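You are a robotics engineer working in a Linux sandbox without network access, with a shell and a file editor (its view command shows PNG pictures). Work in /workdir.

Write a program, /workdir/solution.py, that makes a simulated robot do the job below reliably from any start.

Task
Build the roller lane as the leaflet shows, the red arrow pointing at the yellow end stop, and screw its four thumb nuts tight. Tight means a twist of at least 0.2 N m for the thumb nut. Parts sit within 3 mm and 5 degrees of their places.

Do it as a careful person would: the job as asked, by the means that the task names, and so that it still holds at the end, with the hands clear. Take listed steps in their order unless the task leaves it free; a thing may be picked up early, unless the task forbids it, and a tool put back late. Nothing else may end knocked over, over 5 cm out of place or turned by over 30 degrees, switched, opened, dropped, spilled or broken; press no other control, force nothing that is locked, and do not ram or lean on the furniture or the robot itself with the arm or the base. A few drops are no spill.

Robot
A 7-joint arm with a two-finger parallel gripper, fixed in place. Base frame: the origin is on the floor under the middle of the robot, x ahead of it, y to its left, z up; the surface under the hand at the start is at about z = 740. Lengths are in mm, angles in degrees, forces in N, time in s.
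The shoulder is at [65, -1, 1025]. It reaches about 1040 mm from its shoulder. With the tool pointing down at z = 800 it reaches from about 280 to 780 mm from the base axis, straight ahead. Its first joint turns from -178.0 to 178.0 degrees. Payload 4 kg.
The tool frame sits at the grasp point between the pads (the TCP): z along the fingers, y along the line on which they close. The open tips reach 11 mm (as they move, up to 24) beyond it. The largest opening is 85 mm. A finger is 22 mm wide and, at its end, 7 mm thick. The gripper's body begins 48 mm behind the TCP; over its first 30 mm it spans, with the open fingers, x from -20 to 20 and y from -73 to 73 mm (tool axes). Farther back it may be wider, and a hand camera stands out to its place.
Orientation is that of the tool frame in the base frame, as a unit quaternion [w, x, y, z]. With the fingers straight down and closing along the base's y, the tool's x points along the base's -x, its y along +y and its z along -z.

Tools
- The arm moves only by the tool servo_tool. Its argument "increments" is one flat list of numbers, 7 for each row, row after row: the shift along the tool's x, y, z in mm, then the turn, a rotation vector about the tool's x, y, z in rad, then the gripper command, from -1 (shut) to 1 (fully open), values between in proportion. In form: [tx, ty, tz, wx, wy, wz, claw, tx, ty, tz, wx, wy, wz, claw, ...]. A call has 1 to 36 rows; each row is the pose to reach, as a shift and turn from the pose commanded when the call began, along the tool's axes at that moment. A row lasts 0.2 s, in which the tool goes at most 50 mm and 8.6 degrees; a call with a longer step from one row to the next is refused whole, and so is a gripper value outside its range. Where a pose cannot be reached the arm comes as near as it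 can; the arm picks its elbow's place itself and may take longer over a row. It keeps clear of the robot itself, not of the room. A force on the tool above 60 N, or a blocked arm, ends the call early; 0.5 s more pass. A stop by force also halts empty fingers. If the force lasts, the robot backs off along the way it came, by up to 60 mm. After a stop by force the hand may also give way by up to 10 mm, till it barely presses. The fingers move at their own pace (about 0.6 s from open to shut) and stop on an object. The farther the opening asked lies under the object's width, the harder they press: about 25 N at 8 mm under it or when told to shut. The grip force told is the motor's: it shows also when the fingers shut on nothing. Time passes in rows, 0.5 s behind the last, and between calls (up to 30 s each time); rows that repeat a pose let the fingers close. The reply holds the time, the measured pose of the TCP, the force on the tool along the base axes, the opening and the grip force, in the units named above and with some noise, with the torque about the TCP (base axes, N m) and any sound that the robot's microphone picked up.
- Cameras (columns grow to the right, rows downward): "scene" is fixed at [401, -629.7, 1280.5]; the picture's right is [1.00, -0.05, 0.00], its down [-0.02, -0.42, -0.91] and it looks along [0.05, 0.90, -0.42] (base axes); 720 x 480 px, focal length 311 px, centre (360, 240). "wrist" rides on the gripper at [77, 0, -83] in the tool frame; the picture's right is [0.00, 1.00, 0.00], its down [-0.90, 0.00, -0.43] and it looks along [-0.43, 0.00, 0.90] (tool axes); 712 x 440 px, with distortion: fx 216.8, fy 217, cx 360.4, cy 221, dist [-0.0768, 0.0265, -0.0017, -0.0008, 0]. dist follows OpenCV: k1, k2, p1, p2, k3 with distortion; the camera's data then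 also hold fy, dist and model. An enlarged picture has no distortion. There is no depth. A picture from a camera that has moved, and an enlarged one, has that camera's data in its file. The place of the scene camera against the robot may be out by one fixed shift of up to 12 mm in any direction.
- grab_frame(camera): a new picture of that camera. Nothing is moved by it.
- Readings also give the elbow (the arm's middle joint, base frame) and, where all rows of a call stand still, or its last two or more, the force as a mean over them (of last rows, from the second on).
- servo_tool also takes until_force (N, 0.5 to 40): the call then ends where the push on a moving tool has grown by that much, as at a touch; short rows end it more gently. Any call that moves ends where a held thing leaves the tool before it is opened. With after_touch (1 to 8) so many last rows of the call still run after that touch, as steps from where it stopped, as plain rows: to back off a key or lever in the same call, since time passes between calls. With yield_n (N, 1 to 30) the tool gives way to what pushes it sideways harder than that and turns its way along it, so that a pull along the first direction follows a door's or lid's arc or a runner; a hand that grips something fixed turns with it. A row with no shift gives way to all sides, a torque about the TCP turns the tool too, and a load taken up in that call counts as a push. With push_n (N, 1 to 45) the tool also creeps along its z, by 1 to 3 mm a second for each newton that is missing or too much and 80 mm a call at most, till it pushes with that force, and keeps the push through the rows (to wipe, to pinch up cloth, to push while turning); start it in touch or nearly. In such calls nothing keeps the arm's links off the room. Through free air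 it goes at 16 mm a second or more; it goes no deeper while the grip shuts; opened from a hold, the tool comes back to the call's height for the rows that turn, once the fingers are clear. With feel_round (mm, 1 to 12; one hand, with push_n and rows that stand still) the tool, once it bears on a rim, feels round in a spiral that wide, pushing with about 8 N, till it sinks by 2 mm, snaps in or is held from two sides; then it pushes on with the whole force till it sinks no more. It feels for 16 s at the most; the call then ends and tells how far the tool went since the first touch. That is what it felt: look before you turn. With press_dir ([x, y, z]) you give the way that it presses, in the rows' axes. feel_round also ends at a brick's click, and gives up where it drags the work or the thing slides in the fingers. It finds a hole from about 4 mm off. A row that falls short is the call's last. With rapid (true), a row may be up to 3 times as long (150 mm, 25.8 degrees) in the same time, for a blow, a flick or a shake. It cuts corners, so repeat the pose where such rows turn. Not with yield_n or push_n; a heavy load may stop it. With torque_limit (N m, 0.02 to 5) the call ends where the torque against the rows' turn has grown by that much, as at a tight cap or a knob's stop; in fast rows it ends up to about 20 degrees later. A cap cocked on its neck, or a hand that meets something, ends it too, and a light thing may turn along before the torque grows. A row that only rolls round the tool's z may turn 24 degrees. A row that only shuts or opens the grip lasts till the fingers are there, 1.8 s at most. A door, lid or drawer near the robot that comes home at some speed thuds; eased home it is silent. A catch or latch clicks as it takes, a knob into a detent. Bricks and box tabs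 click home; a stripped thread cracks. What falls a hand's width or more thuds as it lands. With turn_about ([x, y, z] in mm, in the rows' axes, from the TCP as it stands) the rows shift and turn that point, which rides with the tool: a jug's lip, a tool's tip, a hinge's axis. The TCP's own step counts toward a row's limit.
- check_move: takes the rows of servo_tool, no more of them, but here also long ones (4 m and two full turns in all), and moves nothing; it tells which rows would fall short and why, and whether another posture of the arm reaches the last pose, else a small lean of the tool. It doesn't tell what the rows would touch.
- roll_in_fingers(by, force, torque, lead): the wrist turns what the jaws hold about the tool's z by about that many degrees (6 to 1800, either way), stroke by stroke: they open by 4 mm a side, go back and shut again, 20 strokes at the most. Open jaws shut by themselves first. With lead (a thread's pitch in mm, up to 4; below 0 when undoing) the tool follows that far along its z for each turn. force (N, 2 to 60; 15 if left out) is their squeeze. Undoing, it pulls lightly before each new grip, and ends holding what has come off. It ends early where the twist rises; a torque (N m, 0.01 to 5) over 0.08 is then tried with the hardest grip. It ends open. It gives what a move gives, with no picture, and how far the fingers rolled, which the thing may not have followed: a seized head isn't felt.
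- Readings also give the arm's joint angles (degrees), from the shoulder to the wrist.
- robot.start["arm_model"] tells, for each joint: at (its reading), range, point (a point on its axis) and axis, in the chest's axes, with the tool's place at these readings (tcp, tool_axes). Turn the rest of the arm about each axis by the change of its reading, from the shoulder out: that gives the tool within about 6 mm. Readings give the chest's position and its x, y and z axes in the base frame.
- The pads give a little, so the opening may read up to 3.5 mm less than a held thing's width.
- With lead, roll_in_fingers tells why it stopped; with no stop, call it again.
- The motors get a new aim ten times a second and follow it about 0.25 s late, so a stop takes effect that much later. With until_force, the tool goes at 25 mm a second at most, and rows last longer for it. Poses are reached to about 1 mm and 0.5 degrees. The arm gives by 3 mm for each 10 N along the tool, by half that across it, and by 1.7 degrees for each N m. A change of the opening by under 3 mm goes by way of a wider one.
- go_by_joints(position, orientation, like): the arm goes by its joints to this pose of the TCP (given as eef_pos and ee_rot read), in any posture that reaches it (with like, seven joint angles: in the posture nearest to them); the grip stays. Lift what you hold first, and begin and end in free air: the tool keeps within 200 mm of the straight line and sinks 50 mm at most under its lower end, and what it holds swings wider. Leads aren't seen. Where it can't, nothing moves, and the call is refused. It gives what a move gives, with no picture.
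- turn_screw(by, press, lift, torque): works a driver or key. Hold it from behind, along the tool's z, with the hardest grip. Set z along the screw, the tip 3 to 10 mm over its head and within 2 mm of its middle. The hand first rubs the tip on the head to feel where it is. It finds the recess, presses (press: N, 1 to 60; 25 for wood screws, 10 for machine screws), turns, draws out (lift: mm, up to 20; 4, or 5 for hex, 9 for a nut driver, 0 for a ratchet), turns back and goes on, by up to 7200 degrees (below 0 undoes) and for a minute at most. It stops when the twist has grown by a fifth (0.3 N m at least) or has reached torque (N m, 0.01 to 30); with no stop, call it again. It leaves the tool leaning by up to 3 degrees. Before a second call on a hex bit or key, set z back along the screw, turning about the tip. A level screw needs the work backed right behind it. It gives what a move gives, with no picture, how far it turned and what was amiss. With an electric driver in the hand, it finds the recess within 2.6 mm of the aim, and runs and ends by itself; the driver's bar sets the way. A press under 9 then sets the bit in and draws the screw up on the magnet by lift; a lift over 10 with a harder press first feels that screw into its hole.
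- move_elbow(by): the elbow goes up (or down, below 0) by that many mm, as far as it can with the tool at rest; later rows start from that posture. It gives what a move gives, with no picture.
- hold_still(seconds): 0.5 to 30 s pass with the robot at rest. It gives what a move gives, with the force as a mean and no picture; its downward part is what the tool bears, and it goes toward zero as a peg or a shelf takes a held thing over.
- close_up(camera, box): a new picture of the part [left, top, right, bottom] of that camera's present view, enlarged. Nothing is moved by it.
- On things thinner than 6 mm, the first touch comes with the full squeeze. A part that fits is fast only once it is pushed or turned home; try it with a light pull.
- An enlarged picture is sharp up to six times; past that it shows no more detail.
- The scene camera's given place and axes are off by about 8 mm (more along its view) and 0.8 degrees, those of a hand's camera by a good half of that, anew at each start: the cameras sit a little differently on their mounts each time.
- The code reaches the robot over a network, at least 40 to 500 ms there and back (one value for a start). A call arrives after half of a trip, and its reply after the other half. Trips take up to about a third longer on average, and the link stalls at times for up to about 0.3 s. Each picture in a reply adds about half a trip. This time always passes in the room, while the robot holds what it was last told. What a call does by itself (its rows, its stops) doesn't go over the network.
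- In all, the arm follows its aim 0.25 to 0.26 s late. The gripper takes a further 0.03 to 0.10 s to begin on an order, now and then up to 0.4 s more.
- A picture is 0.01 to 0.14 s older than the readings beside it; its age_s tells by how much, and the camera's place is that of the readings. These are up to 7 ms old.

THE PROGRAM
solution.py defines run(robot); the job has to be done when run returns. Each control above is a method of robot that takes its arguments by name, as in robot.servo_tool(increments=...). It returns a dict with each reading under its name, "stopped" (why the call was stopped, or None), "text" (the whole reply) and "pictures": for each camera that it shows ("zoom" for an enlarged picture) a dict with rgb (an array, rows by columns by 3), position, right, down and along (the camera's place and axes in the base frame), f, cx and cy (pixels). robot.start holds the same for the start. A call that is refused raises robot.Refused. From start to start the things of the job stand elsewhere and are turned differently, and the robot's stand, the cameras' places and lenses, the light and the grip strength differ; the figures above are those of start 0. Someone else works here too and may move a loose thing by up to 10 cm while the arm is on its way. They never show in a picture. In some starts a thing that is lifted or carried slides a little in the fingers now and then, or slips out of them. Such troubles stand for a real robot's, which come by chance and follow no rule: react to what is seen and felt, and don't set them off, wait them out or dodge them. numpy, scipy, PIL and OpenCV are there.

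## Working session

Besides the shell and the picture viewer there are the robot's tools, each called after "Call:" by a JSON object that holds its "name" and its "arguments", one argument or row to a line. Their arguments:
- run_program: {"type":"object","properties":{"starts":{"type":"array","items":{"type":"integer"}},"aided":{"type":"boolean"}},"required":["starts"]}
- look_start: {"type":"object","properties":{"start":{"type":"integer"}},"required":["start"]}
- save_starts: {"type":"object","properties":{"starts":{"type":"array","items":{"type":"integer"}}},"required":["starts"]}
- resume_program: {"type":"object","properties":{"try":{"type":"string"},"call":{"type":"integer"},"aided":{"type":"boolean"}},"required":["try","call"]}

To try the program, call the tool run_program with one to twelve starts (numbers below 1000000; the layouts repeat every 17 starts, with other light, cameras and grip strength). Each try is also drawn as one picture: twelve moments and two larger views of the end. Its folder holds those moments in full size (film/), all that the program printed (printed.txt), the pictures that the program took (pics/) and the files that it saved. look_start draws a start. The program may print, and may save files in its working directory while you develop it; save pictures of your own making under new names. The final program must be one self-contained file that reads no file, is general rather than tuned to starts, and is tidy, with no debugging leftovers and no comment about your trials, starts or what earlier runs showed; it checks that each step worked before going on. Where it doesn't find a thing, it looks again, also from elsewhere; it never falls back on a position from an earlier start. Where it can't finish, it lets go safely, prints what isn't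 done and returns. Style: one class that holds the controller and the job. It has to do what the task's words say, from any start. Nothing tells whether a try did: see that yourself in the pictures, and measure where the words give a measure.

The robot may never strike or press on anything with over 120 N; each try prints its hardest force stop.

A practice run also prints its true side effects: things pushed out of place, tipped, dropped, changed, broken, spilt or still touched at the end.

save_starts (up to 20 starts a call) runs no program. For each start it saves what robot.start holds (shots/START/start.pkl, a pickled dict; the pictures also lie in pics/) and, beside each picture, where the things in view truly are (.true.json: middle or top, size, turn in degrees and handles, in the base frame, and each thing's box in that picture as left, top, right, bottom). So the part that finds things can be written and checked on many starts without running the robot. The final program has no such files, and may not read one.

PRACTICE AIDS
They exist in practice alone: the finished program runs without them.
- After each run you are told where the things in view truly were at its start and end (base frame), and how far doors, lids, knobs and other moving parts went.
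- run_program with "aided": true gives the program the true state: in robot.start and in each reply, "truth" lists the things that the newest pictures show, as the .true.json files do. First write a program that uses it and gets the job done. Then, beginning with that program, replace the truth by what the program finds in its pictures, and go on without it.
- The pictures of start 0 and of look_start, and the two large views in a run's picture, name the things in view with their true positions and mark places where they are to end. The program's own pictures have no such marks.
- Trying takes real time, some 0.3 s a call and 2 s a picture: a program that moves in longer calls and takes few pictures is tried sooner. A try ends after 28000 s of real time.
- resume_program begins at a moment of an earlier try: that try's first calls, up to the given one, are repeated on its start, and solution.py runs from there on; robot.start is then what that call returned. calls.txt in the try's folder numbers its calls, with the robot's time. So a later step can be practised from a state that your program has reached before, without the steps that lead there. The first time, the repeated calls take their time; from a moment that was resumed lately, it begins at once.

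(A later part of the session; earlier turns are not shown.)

```bash
cd /workdir && ls && cat xlib.py
```

```text
cal0.py
cal4.npy
col.py
meas.py
meas2.py
mont.py
pics
pk.py
runs
shots
solution.py
start0
tab.py
tab.txt
xlib.py
import numpy as np, time, pickle, cv2
from scipy.spatial.transform import Rotation as Rot
np.set_printoptions(precision=2,suppress=True,linewidth=200)
def q2R(q): return Rot.from_quat([q[1],q[2],q[3],q[0]]).as_matrix()
def rv(v): return Rot.from_rotvec(v).as_matrix()
def Rz(a): return rv([0,0,np.radians(a)])
def Ry(a): return rv([0,np.radians(a),0])
def Rx(a): return rv([np.radians(a),0,0])
def wrap(a): return (a+180)%360-180
FLIP=np.diag([-1.,1,-1])
def down(yaw,pitch=0,roll=0): return Rz(yaw)@Rx(roll)@Ry(pitch)@FLIP
def proj(v,P):
    P=np.atleast_2d(P)-v['position']
    c=np.stack([P@v['right'],P@v['down'],P@v['along']],1)
    x=c[:,0]/c[:,2];y=c[:,1]/c[:,2]
    if 'dist' in v:
        k1,k2,p1,p2,k3=v['dist'];r2=x*x+y*y;f=1+k1*r2+k2*r2*r2
        x,y=x*f+2*p1*x*y+p2*(r2+2*x*x),y*f+p1*(r2+2*y*y)+2*p2*x*y
    return np.stack([v['f']*x+v['cx'],v.get('fy',v['f'])*y+v['cy']],1)
def ray(v,uv):
    uv=np.atleast_2d(np.array(uv,float))
    K=np.array([[v['f'],0,v['cx']],[0,v.get('fy',v['f']),v['cy']],[0,0,1]])
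    xy=cv2.undistortPoints(uv[:,None],K,np.array(v.get('dist',[0]*5),float))[:,0]
    d=xy[:,:1]*v['right']+xy[:,1:]*v['down']+v['along']
    return d/np.linalg.norm(d,axis=1,keepdims=True)
def hit(v,uv,z):
    d=ray(v,uv); return v['position']+d*((z-v['position'][2])/d[:,2:])
SH=np.array([60,0,1024.8]);L1,L2,L3=420.8,314.3,309.5
def ik(p,R):
    w=p-L3*R[:,2]-SH;d=np.linalg.norm(w)
    c=(d*d-L1*L1-L2*L2)/(2*L1*L2)
    if abs(c)>1: return None
    j4=np.degrees(np.arccos(c));j1=np.degrees(np.arctan2(w[1],w[0]))
    j2=np.degrees(np.arctan2(np.hypot(w[0],w[1]),w[2])-np.arccos((d*d+L1*L1-L2*L2)/(2*d*L1)))
    a,b,c=Rot.from_matrix(Ry(-j2-j4)@Rz(-j1)@R@np.diag([-1.,-1,1])).as_euler('ZYZ',degrees=True)
    return np.array([j1,j2,0,j4,-a,b,-c])
def ok(p,R,m7=150):
    q=ik(np.array(p,float),R)
    return q is not None and 15<q[3]<142 and q[5]<113 and abs(q[6])<m7
def split(p,R):
    d=p-SH;az=np.degrees(np.arctan2(d[1],d[0]));Q=Rz(-az)@R
    ax=np.cross([0,0,-1.],Q[:,2]);s=np.linalg.norm(ax);t=ax*(np.arcsin(min(s,1))/s if s>1e-9 else 1)
    x=(rv(-t)@Q)[:,0]
    return np.array([az,np.hypot(d[0],d[1]),p[2],t[0],t[1],np.degrees(np.arctan2(x[1],x[0]))])
def join(c):
    Z=Rz(c[0]);return np.array([SH[0],SH[1],c[2]])+Z[:,0]*c[1],Z@rv([c[3],c[4],0])@down(c[5]+180)
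class X:
    def __init__(s,r):
        s.r=r; s.g=1; s.take(r.start); s.p,s.R=s.mp,s.mR
    def take(s,o):
        s.o=o;s.mp=np.array(o['eef_pos']);s.mR=q2R(o['ee_rot'])
    def rows(s,poses,hold=1,**kw):
        poses=list(poses)+[poses[-1]]*hold
        for k in range(0,len(poses),36):
            ch=poses[k:k+36];rows=[]
            for p,R in ch: rows+=[*(s.R.T@(p-s.p)),*Rot.from_matrix(s.R.T@R).as_rotvec(),s.g]
            o=s.r.servo_tool(increments=[float(x) for x in rows],**kw);s.take(o)
            s.p,s.R=ch[-1]
            e=s.mp-s.p;er=np.degrees(Rot.from_matrix(s.mR@s.R.T).as_rotvec())
            print('mv',np.round(s.p,1),'err',e,er,o['stopped'],o['ft_force'],o['width'],o['joint angles'],o['time'])
            if o['stopped'] or np.linalg.norm(e)>10:
                print(o['text']);s.p,s.R=s.mp,s.mR;break
        return o
    def line(s,p,R=None,speed=40,**kw):
        p=np.array(p,float)
        if R is None: R=s.R
        w=Rot.from_matrix(s.R.T@R).as_rotvec()
        n=int(max(np.linalg.norm(p-s.p)/speed,np.degrees(np.linalg.norm(w))/8))+1
        return s.rows([(s.p+(p-s.p)*i/n,s.R@rv(w*i/n)) for i in range(1,n+1)],**kw)
    def move(s,p,R,speed=40,**kw):
        p=np.array(p,float)
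        if not ok(p,R): print('NOT OK',p,ik(p,R));return None
        a,b=split(s.p,s.R),split(p,R)
        n=1
        while True:
            ps=[join(a+(b-a)*i/n) for i in range(n+1)]
            if all(np.linalg.norm(u[0]-v[0])<speed and np.degrees(Rot.from_matrix(u[1].T@v[1]).magnitude())<8 for u,v in zip(ps,ps[1:])):break
            n+=1
        return s.rows(ps[1:],**kw)
    def joints(s,p,R):
        p=np.array(p,float)
        o=s.r.go_by_joints(position=p.tolist(),orientation=np.roll(Rot.from_matrix(R).as_quat(),1).tolist(),like=ik(p,R).tolist())
        s.take(o);s.p,s.R=p,R;print('joints',p,s.mp-p,o['joint angles'],ik(p,R),o['time'],o['stopped'])
    def pic(s,name,box=None,cam='wrist'):
        o=s.r.grab_frame(camera=cam) if box is None else s.r.close_up(camera=cam,box=[int(round(b)) for b in box])
        for k,v in o['pictures'].items():
            v=dict(v); v['truth']=o.get('truth'); v['tcp']=s.o['eef_pos']; v['rot']=s.o['ee_rot']; v['width']=s.o['width']
            pickle.dump(v,open(f'{name}.pkl','wb')); 
        return v
    def cam(s):
        C=np.array([[0,1,0],[-.9025,0,-.4307],[-.4307,0,.9025]])
        return dict(position=s.mp+s.mR@np.array([77,0,-84]),right=s.mR@C[0],down=s.mR@C[1],along=s.mR@C[2],f=216.8,fy=217,cx=360.4,cy=221,dist=[-0.0768,0.0265,-0.0017,-0.0008,0])
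    def zoom(s,name,P,mag):
        u,v=proj(s.cam(),P)[0]; w,h=356/mag,220/mag
        u=np.clip(u,w,712-w);v=np.clip(v,h,440-h)
        return s.pic(name,[u-w,v-h,u+w,v+h])
    def aim(s,P,dist,yaw,elev,off=0):
        a=np.radians(yaw);e=np.radians(elev)
        d=np.array([np.cos(a)*np.cos(e),np.sin(a)*np.cos(e),-np.sin(e)])
        R=down(yaw,(elev-off)-64.5)
        return s.move(np.array(P)-d*dist-R@np.array([77,0,-84]),R)
def things(t,name):
    t=t['things'] if isinstance(t,dict) else t
    return [x for x in t if x['name']==name]
```

```bash
cd /workdir && cat cal0.py && cat meas.py && cat col.py && cat pk.py && cat mont.py && ls runs runs/006_start17
```

```text
from xlib import *
import glob,sys
from scipy.optimize import least_squares
from scipy.ndimage import map_coordinates
RUN='runs/005_start4'
def load(n,run=None): return pickle.load(open(f'{run or RUN}/{n}.pkl','rb'))
def corr(v,c):
    v=dict(v);A=np.stack([v['right'],v['down'],v['along']],1)
    u,_,w=np.linalg.svd(A);A=u@w
    v['position']=v['position']+A@c[:3];A=A@rv(np.radians(c[3:6]))
    v['right'],v['down'],v['along']=A.T;return v
def arrow(v):
    im=v['rgb'].astype(np.float32)
    red=(im[...,0]-im[...,1])/(im[...,0]+im[...,1]+1)
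    m=(red>.25).astype(np.uint8)
    cs,_=cv2.findContours(m,cv2.RETR_EXTERNAL,cv2.CHAIN_APPROX_NONE)
    c=max(cs,key=cv2.contourArea);P=cv2.approxPolyDP(c,4,True)[:,0].astype(float)
    assert len(P)==7,len(P)
    G=cv2.GaussianBlur(im[...,1],(0,0),1)
    L=[]
    for a,b in zip(P,np.roll(P,-1,0)):
        t=(b-a)/np.linalg.norm(b-a);n=np.array([-t[1],t[0]])
        pts=a+np.linspace(.2,.8,20)[:,None]*(b-a);s=np.arange(-6,6.01,.25)
        q=pts[:,None]+s[None,:,None]*n
        pr=map_coordinates(G,[q[...,1],q[...,0]],order=1);g=np.abs(np.diff(pr,axis=1))**3
        e=pts+n*((g*(s[1:]+s[:-1])/2).sum(1)/g.sum(1))[:,None]
        m_=e.mean(0);nn=np.linalg.svd(e-m_)[2][1];L.append([*nn,-nn@m_])
    L=np.array(L);C=np.cross(np.roll(L,1,0),L);return C[:,:2]/C[:,2:]
def model(p):
    l,sw,hl,hw=p
    return np.array([[-l,-sw,0],[-l,sw,0],[l-hl,sw,0],[l-hl,hw,0],[l,0,0],[l-hl,-hw,0],[l-hl,-sw,0]])
if __name__=='__main__':
    V=[load(f'cal{k:02d}') for k in range(12)]
    for v in V:
        Rt=q2R(v['rot']);print(Rt.T@(v['position']-v['tcp']),Rt.T@v['along']*1000,Rt.T@v['right']*1000,v['f'],v['cx'],v['cy'],v['age_s'])
    O=[]
    for v in V:
        c=arrow(v);W=hit(v,c,744);W=W-W.mean(0);M=model([25,5,18,14])@Rz(-89).T;M-=M.mean(0)
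        O.append(c[[np.argmin(np.linalg.norm(W-m,axis=1)) for m in M]])
    def res(x,off):
        M=model(x[10:14])@Rz(x[9]).T+x[6:9]
        return np.concatenate([((proj(corr(v,x[:6]),M)-o-off)*np.linalg.norm(v['position']-x[6:9])/v['f']).ravel() for v,o in zip(V,O)])
    for off in (0,.5):
        r=least_squares(res,[0]*6+[463,16,744,-89,25,5,18,14],args=(off,))
        print(r.x,np.sqrt((r.fun**2).mean()));print(r.fun.reshape(12,7,2).mean(1).T)
        print('sd',np.sqrt(np.diag(np.linalg.inv(r.jac.T@r.jac)))*.3)
    np.save('cal4.npy',r.x)
from cal0 import *
c=np.load('cal4.npy');RF=Rz(c[9]);O=np.array([c[6],c[7],0])
def L(n):
    v=corr(load(n),c);v['cx']-=.5;v['cy']-=.5;v['cx']+=1;v['cy']+=1;return v
def tri(obs):
    A=np.zeros((3,3));b=np.zeros(3)
    for v,uv in obs:
        d=ray(v,uv)[0];M=np.eye(3)-np.outer(d,d);A+=M;b+=M@v['position']
    return np.linalg.solve(A,b)
def rect(v,o,ex,ey,xr,yr,s,grid=5):
    xs=np.arange(xr[0],xr[1],1/s);ys=np.arange(yr[1],yr[0],-1/s)
    P=o+xs[None,:,None]*ex+ys[:,None,None]*ey
    uv=proj(v,P.reshape(-1,3)).reshape(len(ys),len(xs),2).astype(np.float32)
    im=cv2.remap(v['rgb'],uv[...,0],uv[...,1],cv2.INTER_CUBIC)
    if grid:
      for x in range(int(np.ceil(xr[0]/grid))*grid,int(xr[1]),grid):
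        u=int(round((x-xr[0])*s));im[::4,u]=(0,255,0)
        if x%(2*grid)==0: cv2.putText(im,str(x),(u+1,10),0,.35,(255,255,0))
      for y in range(int(np.floor(yr[0]/grid)+1)*grid,int(yr[1]),grid):
        u=int(round((yr[1]-y)*s));im[u,::4]=(0,255,0)
        if y%(2*grid)==0: cv2.putText(im,str(y),(1,u-1),0,.35,(255,255,0))
    return im
if __name__=='__main__':
    t=lambda x,y,i,j:np.array([x-569*i,y-354*j])/.8
    f0,f5,f7,f8=[L(f'fr{k}') for k in (0,5,7,8)]
    print('tip',RF.T@(tri([(f0,t(289,216,0,0)),(f5,t(1425,634,2,1)),(f7,t(850,933,1,2)),(f8,t(1437,1025,2,2))])-O))
    print('corner',RF.T@(tri([(f0,t(346,199,0,0)),(f5,t(1479,539,2,1))])-O),RF.T@(tri([(f0,t(406,200,0,0)),(f5,t(1531,540,2,1))])-O))
    ex,ey,ez=RF.T
    z=776
    ims=[rect(f0,O+[0,0,z],ex,ey,(60,190),(62,94),10),rect(f5,O+[0,0,z],ex,ey,(60,190),(62,94),10),rect(L('fr1'),O+[0,0,z],ex,ey,(60,190),(-94,-62),10),rect(L('fr4'),O+[0,0,z],ex,ey,(-50,80),(62,94),10),rect(f5,O+ey*86,ex,ez,(60,190),(738,782),10)]
    cv2.imwrite('pics/m.png',np.vstack(ims)[...,::-1])
from cal0 import *
import json
S=[17,20,22,23,25,28,31,33]
def patch(v,P,r=2):
    u,w=np.round(proj(v,P)[0]).astype(int);return np.median(v['rgb'][w-r:w+r+1,u-r:u+r+1].reshape(-1,3),0)
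def table(v):
    L=np.log(cv2.blur(v['rgb'],(5,5)).reshape(-1,3)[::7]+8.);a=L[:,0]-L[:,1];b=L[:,2]-L[:,1]
    m=(L[:,1]>3.6)&(L[:,1]<5.1)&(b-a>.05)
    H,ea,eb=np.histogram2d(a[m],b[m],40,[[-.8,.4],[-.4,.8]]);H=cv2.GaussianBlur(H,(0,0),1)
    i,j=np.unravel_index(H.argmax(),H.shape);k=m&(abs(a-ea[i]-.015)<.05)&(abs(b-eb[j]-.015)<.05)
    return np.median(L[k],0)
for s in S:
    run=f'runs/006_start{s}';out=[];tb=[]
    for n,nm,j,dz,dx in (('end0','end stop',0,35,0),('ent0','entry plate',0,20,0),('gui0','guide rail',0,6,0),('kee0','keeper strip',0,4,0),('bra0','brake roller',0,14,0),('ste0','steel roller',0,14,0),('spa0','spacer',0,11,6),('cal0','lane frame',0,-41,0)):
        v=load(n,run);t=things(v['truth'],nm)[j];T=table(load('sn2',run))
        if n!='cal0':t2=table(v);tb.append(f'{np.exp(t2[1]):.0f}/{t2[0]-t2[1]:.2f}/{t2[2]-t2[1]:.2f}')
        P=np.array(t['centre'])+[0,0,dz];u,w=np.round(proj(v,P)[0]).astype(int)
        px=np.log(v['rgb'][w-25:w+26,u-25:u+26].reshape(-1,3)+8.)-T;a=px[:,0]-px[:,1];b=px[:,2]-px[:,1]
        key={'end0':-b,'ent0':b,'gui0':-a,'kee0':a,'bra0':a,'ste0':px[:,1],'spa0':px[:,1],'cal0':a}[n]
        c=np.median(px[key>=np.percentile(key,75)],0);out.append(f'{n[:3]} {c[1]:.1f},{c[0]-c[1]:.2f},{c[2]-c[1]:.2f}')
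    print(s,' | '.join(out));print('    ',' '.join(tb))
def tri(obs):
    A=np.zeros((3,3));b=np.zeros(3)
    for v,uv in obs:
        d=ray(v,uv)[0];M=np.eye(3)-np.outer(d,d);A+=M;b+=M@v['position']
    return np.linalg.solve(A,b)
sc=lambda s:pickle.load(open(f'shots/{s}/start.pkl','rb'))['pictures']['scene']
print('pole foot',tri([(sc(12),(403,135)),(sc(13),(1018-720,115)),(sc(6),(541,250)),(sc(1),(903-720,258)),(sc(8),(1906-1440,157))]))
print('pole high',[hit(sc(s),uv,z)[0] for s,uv in ((12,(402,60)),(6,(700,200)),(1,(20,10))) for z in (1000,1200)])
# leaflet corners: bottom corners on the table, and top corners at the same lateral place
for s,bl,br,tl in ((2,(228,175),(346,212),(236,73)),(4,(311,104),(380,205),(347,30)),(14,(287,127),(378,175),(310,16)),(15,(381,241),(463,190),(349,146)),(10,(359,269),(447,222),(324,178))):
    v=sc(s);a,b=hit(v,[bl,br],740);e=(b-a)/np.linalg.norm(b-a);d=ray(v,tl)[0];t=((a-v['position'])@e)/(d@e);T=v['position']+t*d
    F=things(json.load(open(f'shots/{s}/pics/000_scene.true.json')),'lane frame')[0];Q=Rz(F['yaw'])
    print(s,a,b,np.linalg.norm(b-a).round(),'top',T-a,'in frame',Q.T@(a-F['centre']),Q.T@(b-F['centre']))
import sys,pickle
from PIL import Image
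# pk.py out cols rot scale files...
a=sys.argv
ims=[Image.fromarray(pickle.load(open(f,'rb'))['rgb']) for f in a[5:]]
cols,rot,scale=int(a[2]),int(a[3]),float(a[4])
if rot: ims=[i.rotate(rot,expand=True) for i in ims]
if scale!=1: ims=[i.resize((int(i.width*scale),int(i.height*scale)),Image.LANCZOS) for i in ims]
W=max(i.width for i in ims);H=max(i.height for i in ims)
m=Image.new('RGB',(W*cols,H*((len(ims)+cols-1)//cols)))
for k,i in enumerate(ims): m.paste(i,((k%cols)*W,(k//cols)*H))
m.save(a[1])
import sys
from PIL import Image
def mont(fs,out,cols=2,rot=0,scale=1):
    ims=[Image.open(f).convert('RGB') for f in fs]
    if rot: ims=[i.rotate(rot,expand=True) for i in ims]
    if scale!=1: ims=[i.resize((int(i.width*scale),int(i.height*scale)),Image.LANCZOS) for i in ims]
    W=max(i.width for i in ims);H=max(i.height for i in ims)
    rows=(len(ims)+cols-1)//cols
    m=Image.new('RGB',(W*cols,H*rows))
    for k,i in enumerate(ims): m.paste(i,((k%cols)*W,(k//cols)*H))
    m.save(out)
if __name__=='__main__':
    a=sys.argv
    mont(a[5:],a[1],int(a[2]),int(a[3]),float(a[4]))
runs:
002_start1
003_start4
004_start4
005_start4
006_start17
006_start20
006_start22
006_start23
006_start25
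006_start28
006_start31
006_start33
007_start4

runs/006_start17:
bra0.pkl
cal0.pkl
cal1.pkl
cal2.pkl
cal3.pkl
cal4.pkl
cal5.pkl
calls.txt
end0.pkl
ent0.pkl
film
film.png
fr0.pkl
fr1.pkl
fr2.pkl
fr3.pkl
fr4.pkl
fr5.pkl
gui0.pkl
kee0.pkl
pics
printed.txt
sf0.pkl
sf1.pkl
sf2.pkl
sf3.pkl
sf4.pkl
sn0.pkl
sn1.pkl
sn2.pkl
sn3.pkl
sn4.pkl
so0.pkl
so1.pkl
so2.pkl
so3.pkl
so4.pkl
solution.py
spa0.pkl
spa1.pkl
start.pkl
ste0.pkl
ste2.pkl
```

View /workdir/start0/pics/000_scene.png

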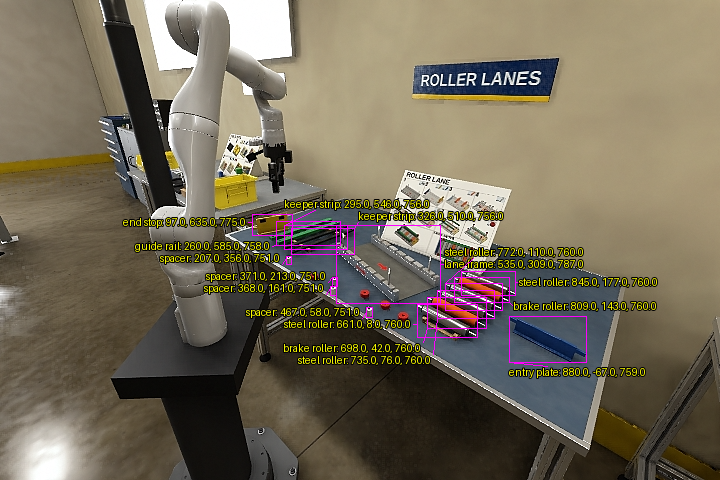

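```bash
cd /workdir && R=runs/006_start17 && python pk.py pics/a.png 5 0 0.56 $R/sf[0-4].pkl $R/sn[0-4].pkl $R/so[0-4].pkl && python pk.py pics/b.png 3 0 0.9 $R/{end0,gui0,kee0,spa0,ste0,bra0,ent0,fr0,fr2}.pkl && cat tab.txt | head -60 && cat $R/solution.py | sed -n '/^def run/,$p'
```

```text
== start 0 eef [175.9, 455.5, 990.8] [0.0, 0.0, 1.0, 0.0] scene [ 401.  -629.7 1280.5] [ 0.0451  0.9043 -0.4245] 311.1 (480, 720, 3) wrist 216.8 (440, 712, 3) [-0.0768  0.0265 -0.0017 -0.0008  0.    ] [-0.0, 0.0, 1024.8]
    brake roller [698.0, 42.0, 760.0] [28.0, 170.0, 28.0] 43.0 0 699 []
    brake roller [809.0, 143.0, 760.0] [28.0, 170.0, 28.0] 43.0 0 822 []
    end stop [97.0, 635.0, 775.0] [22.0, 170.0, 70.0] 117.0 0 642 []
    entry plate [880.0, -67.0, 759.0] [22.0, 170.0, 39.0] -140.0 0 883 []
    guide rail [260.0, 585.0, 758.0] [310.0, 22.0, 12.0] 41.0 0 640 []
    keeper strip [295.0, 546.0, 756.0] [310.0, 16.0, 8.0] 41.0 0 621 []
    keeper strip [326.0, 510.0, 756.0] [310.0, 16.0, 8.0] 41.0 0 605 []
    lane frame [535.0, 309.0, 787.0] [368.0, 172.0, 95.0] -62.0 0 618 []
    spacer [207.0, 356.0, 751.0] [16.0, 16.0, 22.0] 175.0 0 412 []
    spacer [368.0, 161.0, 751.0] [16.0, 16.0, 22.0] 170.0 0 402 []
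    spacer [371.0, 213.0, 751.0] [16.0, 16.0, 22.0] 6.0 0 428 []
    spacer [467.0, 58.0, 751.0] [16.0, 16.0, 22.0] -49.0 0 471 []
    steel roller [661.0, 8.0, 760.0] [28.0, 170.0, 28.0] 43.0 0 661 []
    steel roller [735.0, 76.0, 760.0] [28.0, 170.0, 28.0] 43.0 0 739 []
    steel roller [772.0, 110.0, 760.0] [28.0, 170.0, 28.0] 43.0 0 780 []
    steel roller [845.0, 177.0, 760.0] [28.0, 170.0, 28.0] 43.0 0 863 []
== start 1 eef [407.7, 241.7, 1097.2] [0.0, 0.0, 1.0, 0.0] scene [  58.6 -636.6 1434.2] [ 0.3829  0.5969 -0.7051] 310.4 (480, 720, 3) wrist 216.8 (440, 712, 3) [-0.0768  0.0265 -0.0017 -0.0008  0.    ] [-0.1, -0.1, 1025.0]
    brake roller [479.0, -366.0, 760.0] [28.0, 170.0, 28.0] -15.0 0 603 []
    brake roller [624.0, -404.0, 760.0] [28.0, 170.0, 28.0] -15.0 0 743 []
    end stop [428.0, 517.0, 775.0] [22.0, 170.0, 70.0] 124.0 0 671 []
    entry plate [528.0, -582.0, 759.0] [22.0, 170.0, 39.0] 57.0 0 786 []
    guide rail [466.0, 280.0, 758.0] [310.0, 22.0, 12.0] 3.0 0 544 []
    keeper strip [468.0, 228.0, 756.0] [310.0, 16.0, 8.0] 3.0 0 521 []
    keeper strip [470.0, 180.0, 756.0] [310.0, 16.0, 8.0] 3.0 0 503 []
    lane frame [518.0, -65.0, 787.0] [368.0, 172.0, 95.0] 88.0 0 522 []
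    spacer [280.0, -93.0, 751.0] [16.0, 16.0, 22.0] 113.0 0 295 []
    spacer [283.0, 63.0, 751.0] [16.0, 16.0, 22.0] -82.0 0 290 []
    spacer [385.0, 76.0, 751.0] [16.0, 16.0, 22.0] -116.0 0 392 []
    spacer [393.0, 34.0, 751.0] [16.0, 16.0, 22.0] -50.0 0 394 []
    steel roller [431.0, -353.0, 760.0] [28.0, 170.0, 28.0] -15.0 0 557 []
    steel roller [527.0, -379.0, 760.0] [28.0, 170.0, 28.0] -15.0 0 649 []
    steel roller [576.0, -391.0, 760.0] [28.0, 170.0, 28.0] -15.0 0 696 []
    steel roller [672.0, -416.0, 760.0] [28.0, 170.0, 28.0] -15.0 0 790 []
== start 2 eef [441.1, -129.7, 1051.2] [0.0, 0.001, 1.0, 0.0] scene [  65.  -645.8 1273.8] [ 0.668   0.1842 -0.721 ] 288.6 (480, 720, 3) wrist 216.8 (440, 712, 3) [-0.0768  0.0265 -0.0017 -0.0008  0.    ] [-0.0, 0.0, 1024.8]
    brake roller [391.0, -520.0, 760.0] [28.0, 170.0, 28.0] 1.0 0 651 []
    brake roller [540.0, -518.0, 760.0] [28.0, 170.0, 28.0] 1.0 0 748 []
    end stop [469.0, 321.0, 775.0] [22.0, 170.0, 70.0] -59.0 0 568 []
    entry plate [363.0, -716.0, 759.0] [22.0, 170.0, 39.0] 48.0 0 803 []
    guide rail [530.0, 172.0, 758.0] [310.0, 22.0, 12.0] -2.0 0 557 []
    keeper strip [527.0, 72.0, 756.0] [310.0, 16.0, 8.0] -2.0 0 532 []
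    keeper strip [529.0, 120.0, 756.0] [310.0, 16.0, 8.0] -2.0 0 542 []
    lane frame [487.0, -184.0, 787.0] [368.0, 172.0, 95.0] -82.0 0 521 []
    spacer [310.0, -64.0, 751.0] [16.0, 16.0, 22.0] 69.0 0 317 []
    spacer [314.0, 34.0, 751.0] [16.0, 16.0, 22.0] 77.0 0 316 []
    spacer [331.0, -199.0, 751.0] [16.0, 16.0, 22.0] 0.0 0 386 []
    spacer [344.0, 140.0, 751.0] [16.0, 16.0, 22.0] -37.0 0 371 []
    steel roller [341.0, -521.0, 760.0] [28.0, 170.0, 28.0] 1.0 0 623 []
    steel roller [441.0, -519.0, 760.0] [28.0, 170.0, 28.0] 1.0 0 681 []
    steel roller [490.0, -518.0, 760.0] [28.0, 170.0, 28.0] 1.0 0 713 []
    steel roller [590.0, -517.0, 760.0] [28.0, 170.0, 28.0] 1.0 0 784 []
== start 3 eef [206.5, -410.9, 1036.8] [0.0, 0.0, 1.0, 0.0] scene [ 401.8 -640.5 1269.7] [ 0.0813  0.4228 -0.9026] 255.9 (480, 720, 3) wrist 216.8 (440, 712, 3) [-0.0768  0.0265 -0.0017 -0.0008  0.    ] [-0.1, 0.0, 1024.7]
    brake roller [395.0, -478.0, 760.0] [28.0, 170.0, 28.0] -7.0 0 620 []
    brake roller [544.0, -496.0, 760.0] [28.0, 170.0, 28.0] -7.0 0 736 []
    end stop [381.0, 367.0, 775.0] [22.0, 170.0, 70.0] 101.0 0 529 []
    entry plate [569.0, -643.0, 759.0] [22.0, 170.0, 39.0] -83.0 0 859 []
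    guide rail [500.0, 215.0, 758.0] [310.0, 22.0, 12.0] 6.0 0 544 []
    keeper strip [506.0, 163.0, 756.0] [310.0, 16.0, 8.0] 6.0 0 532 []
    keeper strip [511.0, 115.0, 756.0] [310.0, 16.0, 8.0] 6.0 0 524 []
    lane frame [463.0, -170.0, 787.0] [368.0, 172.0, 95.0] 89.0 0 493 []
def run(robot):
    x=X(robot);T=robot.start['truth']
    pickle.dump(robot.start,open('start.pkl','wb'))
    F=things(T,'lane frame')[0];A=np.array([*F['centre'][:2],746.]);fy=F['yaw'];RF=Rz(fy)
    for i,az in enumerate([85,50,15,-20,-55]):
        R=down(az+180,25.5);C=SH+Rz(az)@[440,0,0];C[2]=1150;p=C-R@[77,0,-84]
        (x.move if i else x.joints)(p,R)
        x.pic(f'sf{i}');x.pic(f'sn{i}',[178,111,534,331]);x.pic(f'so{i}',[178,0,534,220])
    az=np.degrees(np.arctan2(A[1],A[0]-60))
    k=0
    for rel,h,pitch in [(0,170,0),(0,150,22),(90,190,25),(90,150,-20),(-90,190,25),(-90,150,-20)]:
        R=down(az+180+rel,pitch)
        if x.move(A+[0,0,h],R): x.zoom(f'cal{k}',A,5); x.zoom(f'fr{k}',A,1.7)
        k+=1
    L=[]
    for nm,h,mag in (('end stop',130,2),('guide rail',170,1.2),('keeper strip',170,1.2),('spacer',110,3),('steel roller',110,1.6),('brake roller',110,1.6),('entry plate',110,1.6)):
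        ts=things(T,nm)
        for j,t in enumerate(ts):
            if nm=='spacer' and j>1 or nm=='steel roller' and j not in (0,2) or nm in('brake roller','keeper strip') and j:continue
            P=np.array(t['centre']);ax=None if nm=='spacer' else t['yaw']+(0 if t['size'][0]>100 else 90)
            b=best(P,ax,h)
            if b is None: print('none',nm);continue
            x.line(x.p+[0,0,max(0,930-x.p[2])]) if x.p[2]<900 else None
            x.move(*b);x.zoom(f'{nm[:3]}{j}',P,mag)
    x.line(x.p+[0,0,60]);x.move(A+[0,0,150],down(az+180))
    print('TRIM')
    tp,tR=x.p.copy(),x.R.copy()
    print(x.r.hold_still(seconds=1)['eef_pos'],x.mp)
    for i in range(4):
        x.line(x.p+tp-x.mp,tR@x.mR.T@x.R);print('  trim',x.mp-tp,np.degrees(Rot.from_matrix(x.mR@tR.T).as_rotvec()))
    for i in range(3):
        x.line(x.p-[0,0,15],speed=4);print('  down',x.mp-tp,np.degrees(Rot.from_matrix(x.mR@tR.T).as_rotvec()))
    import sys; print('.\n'*1200)
```

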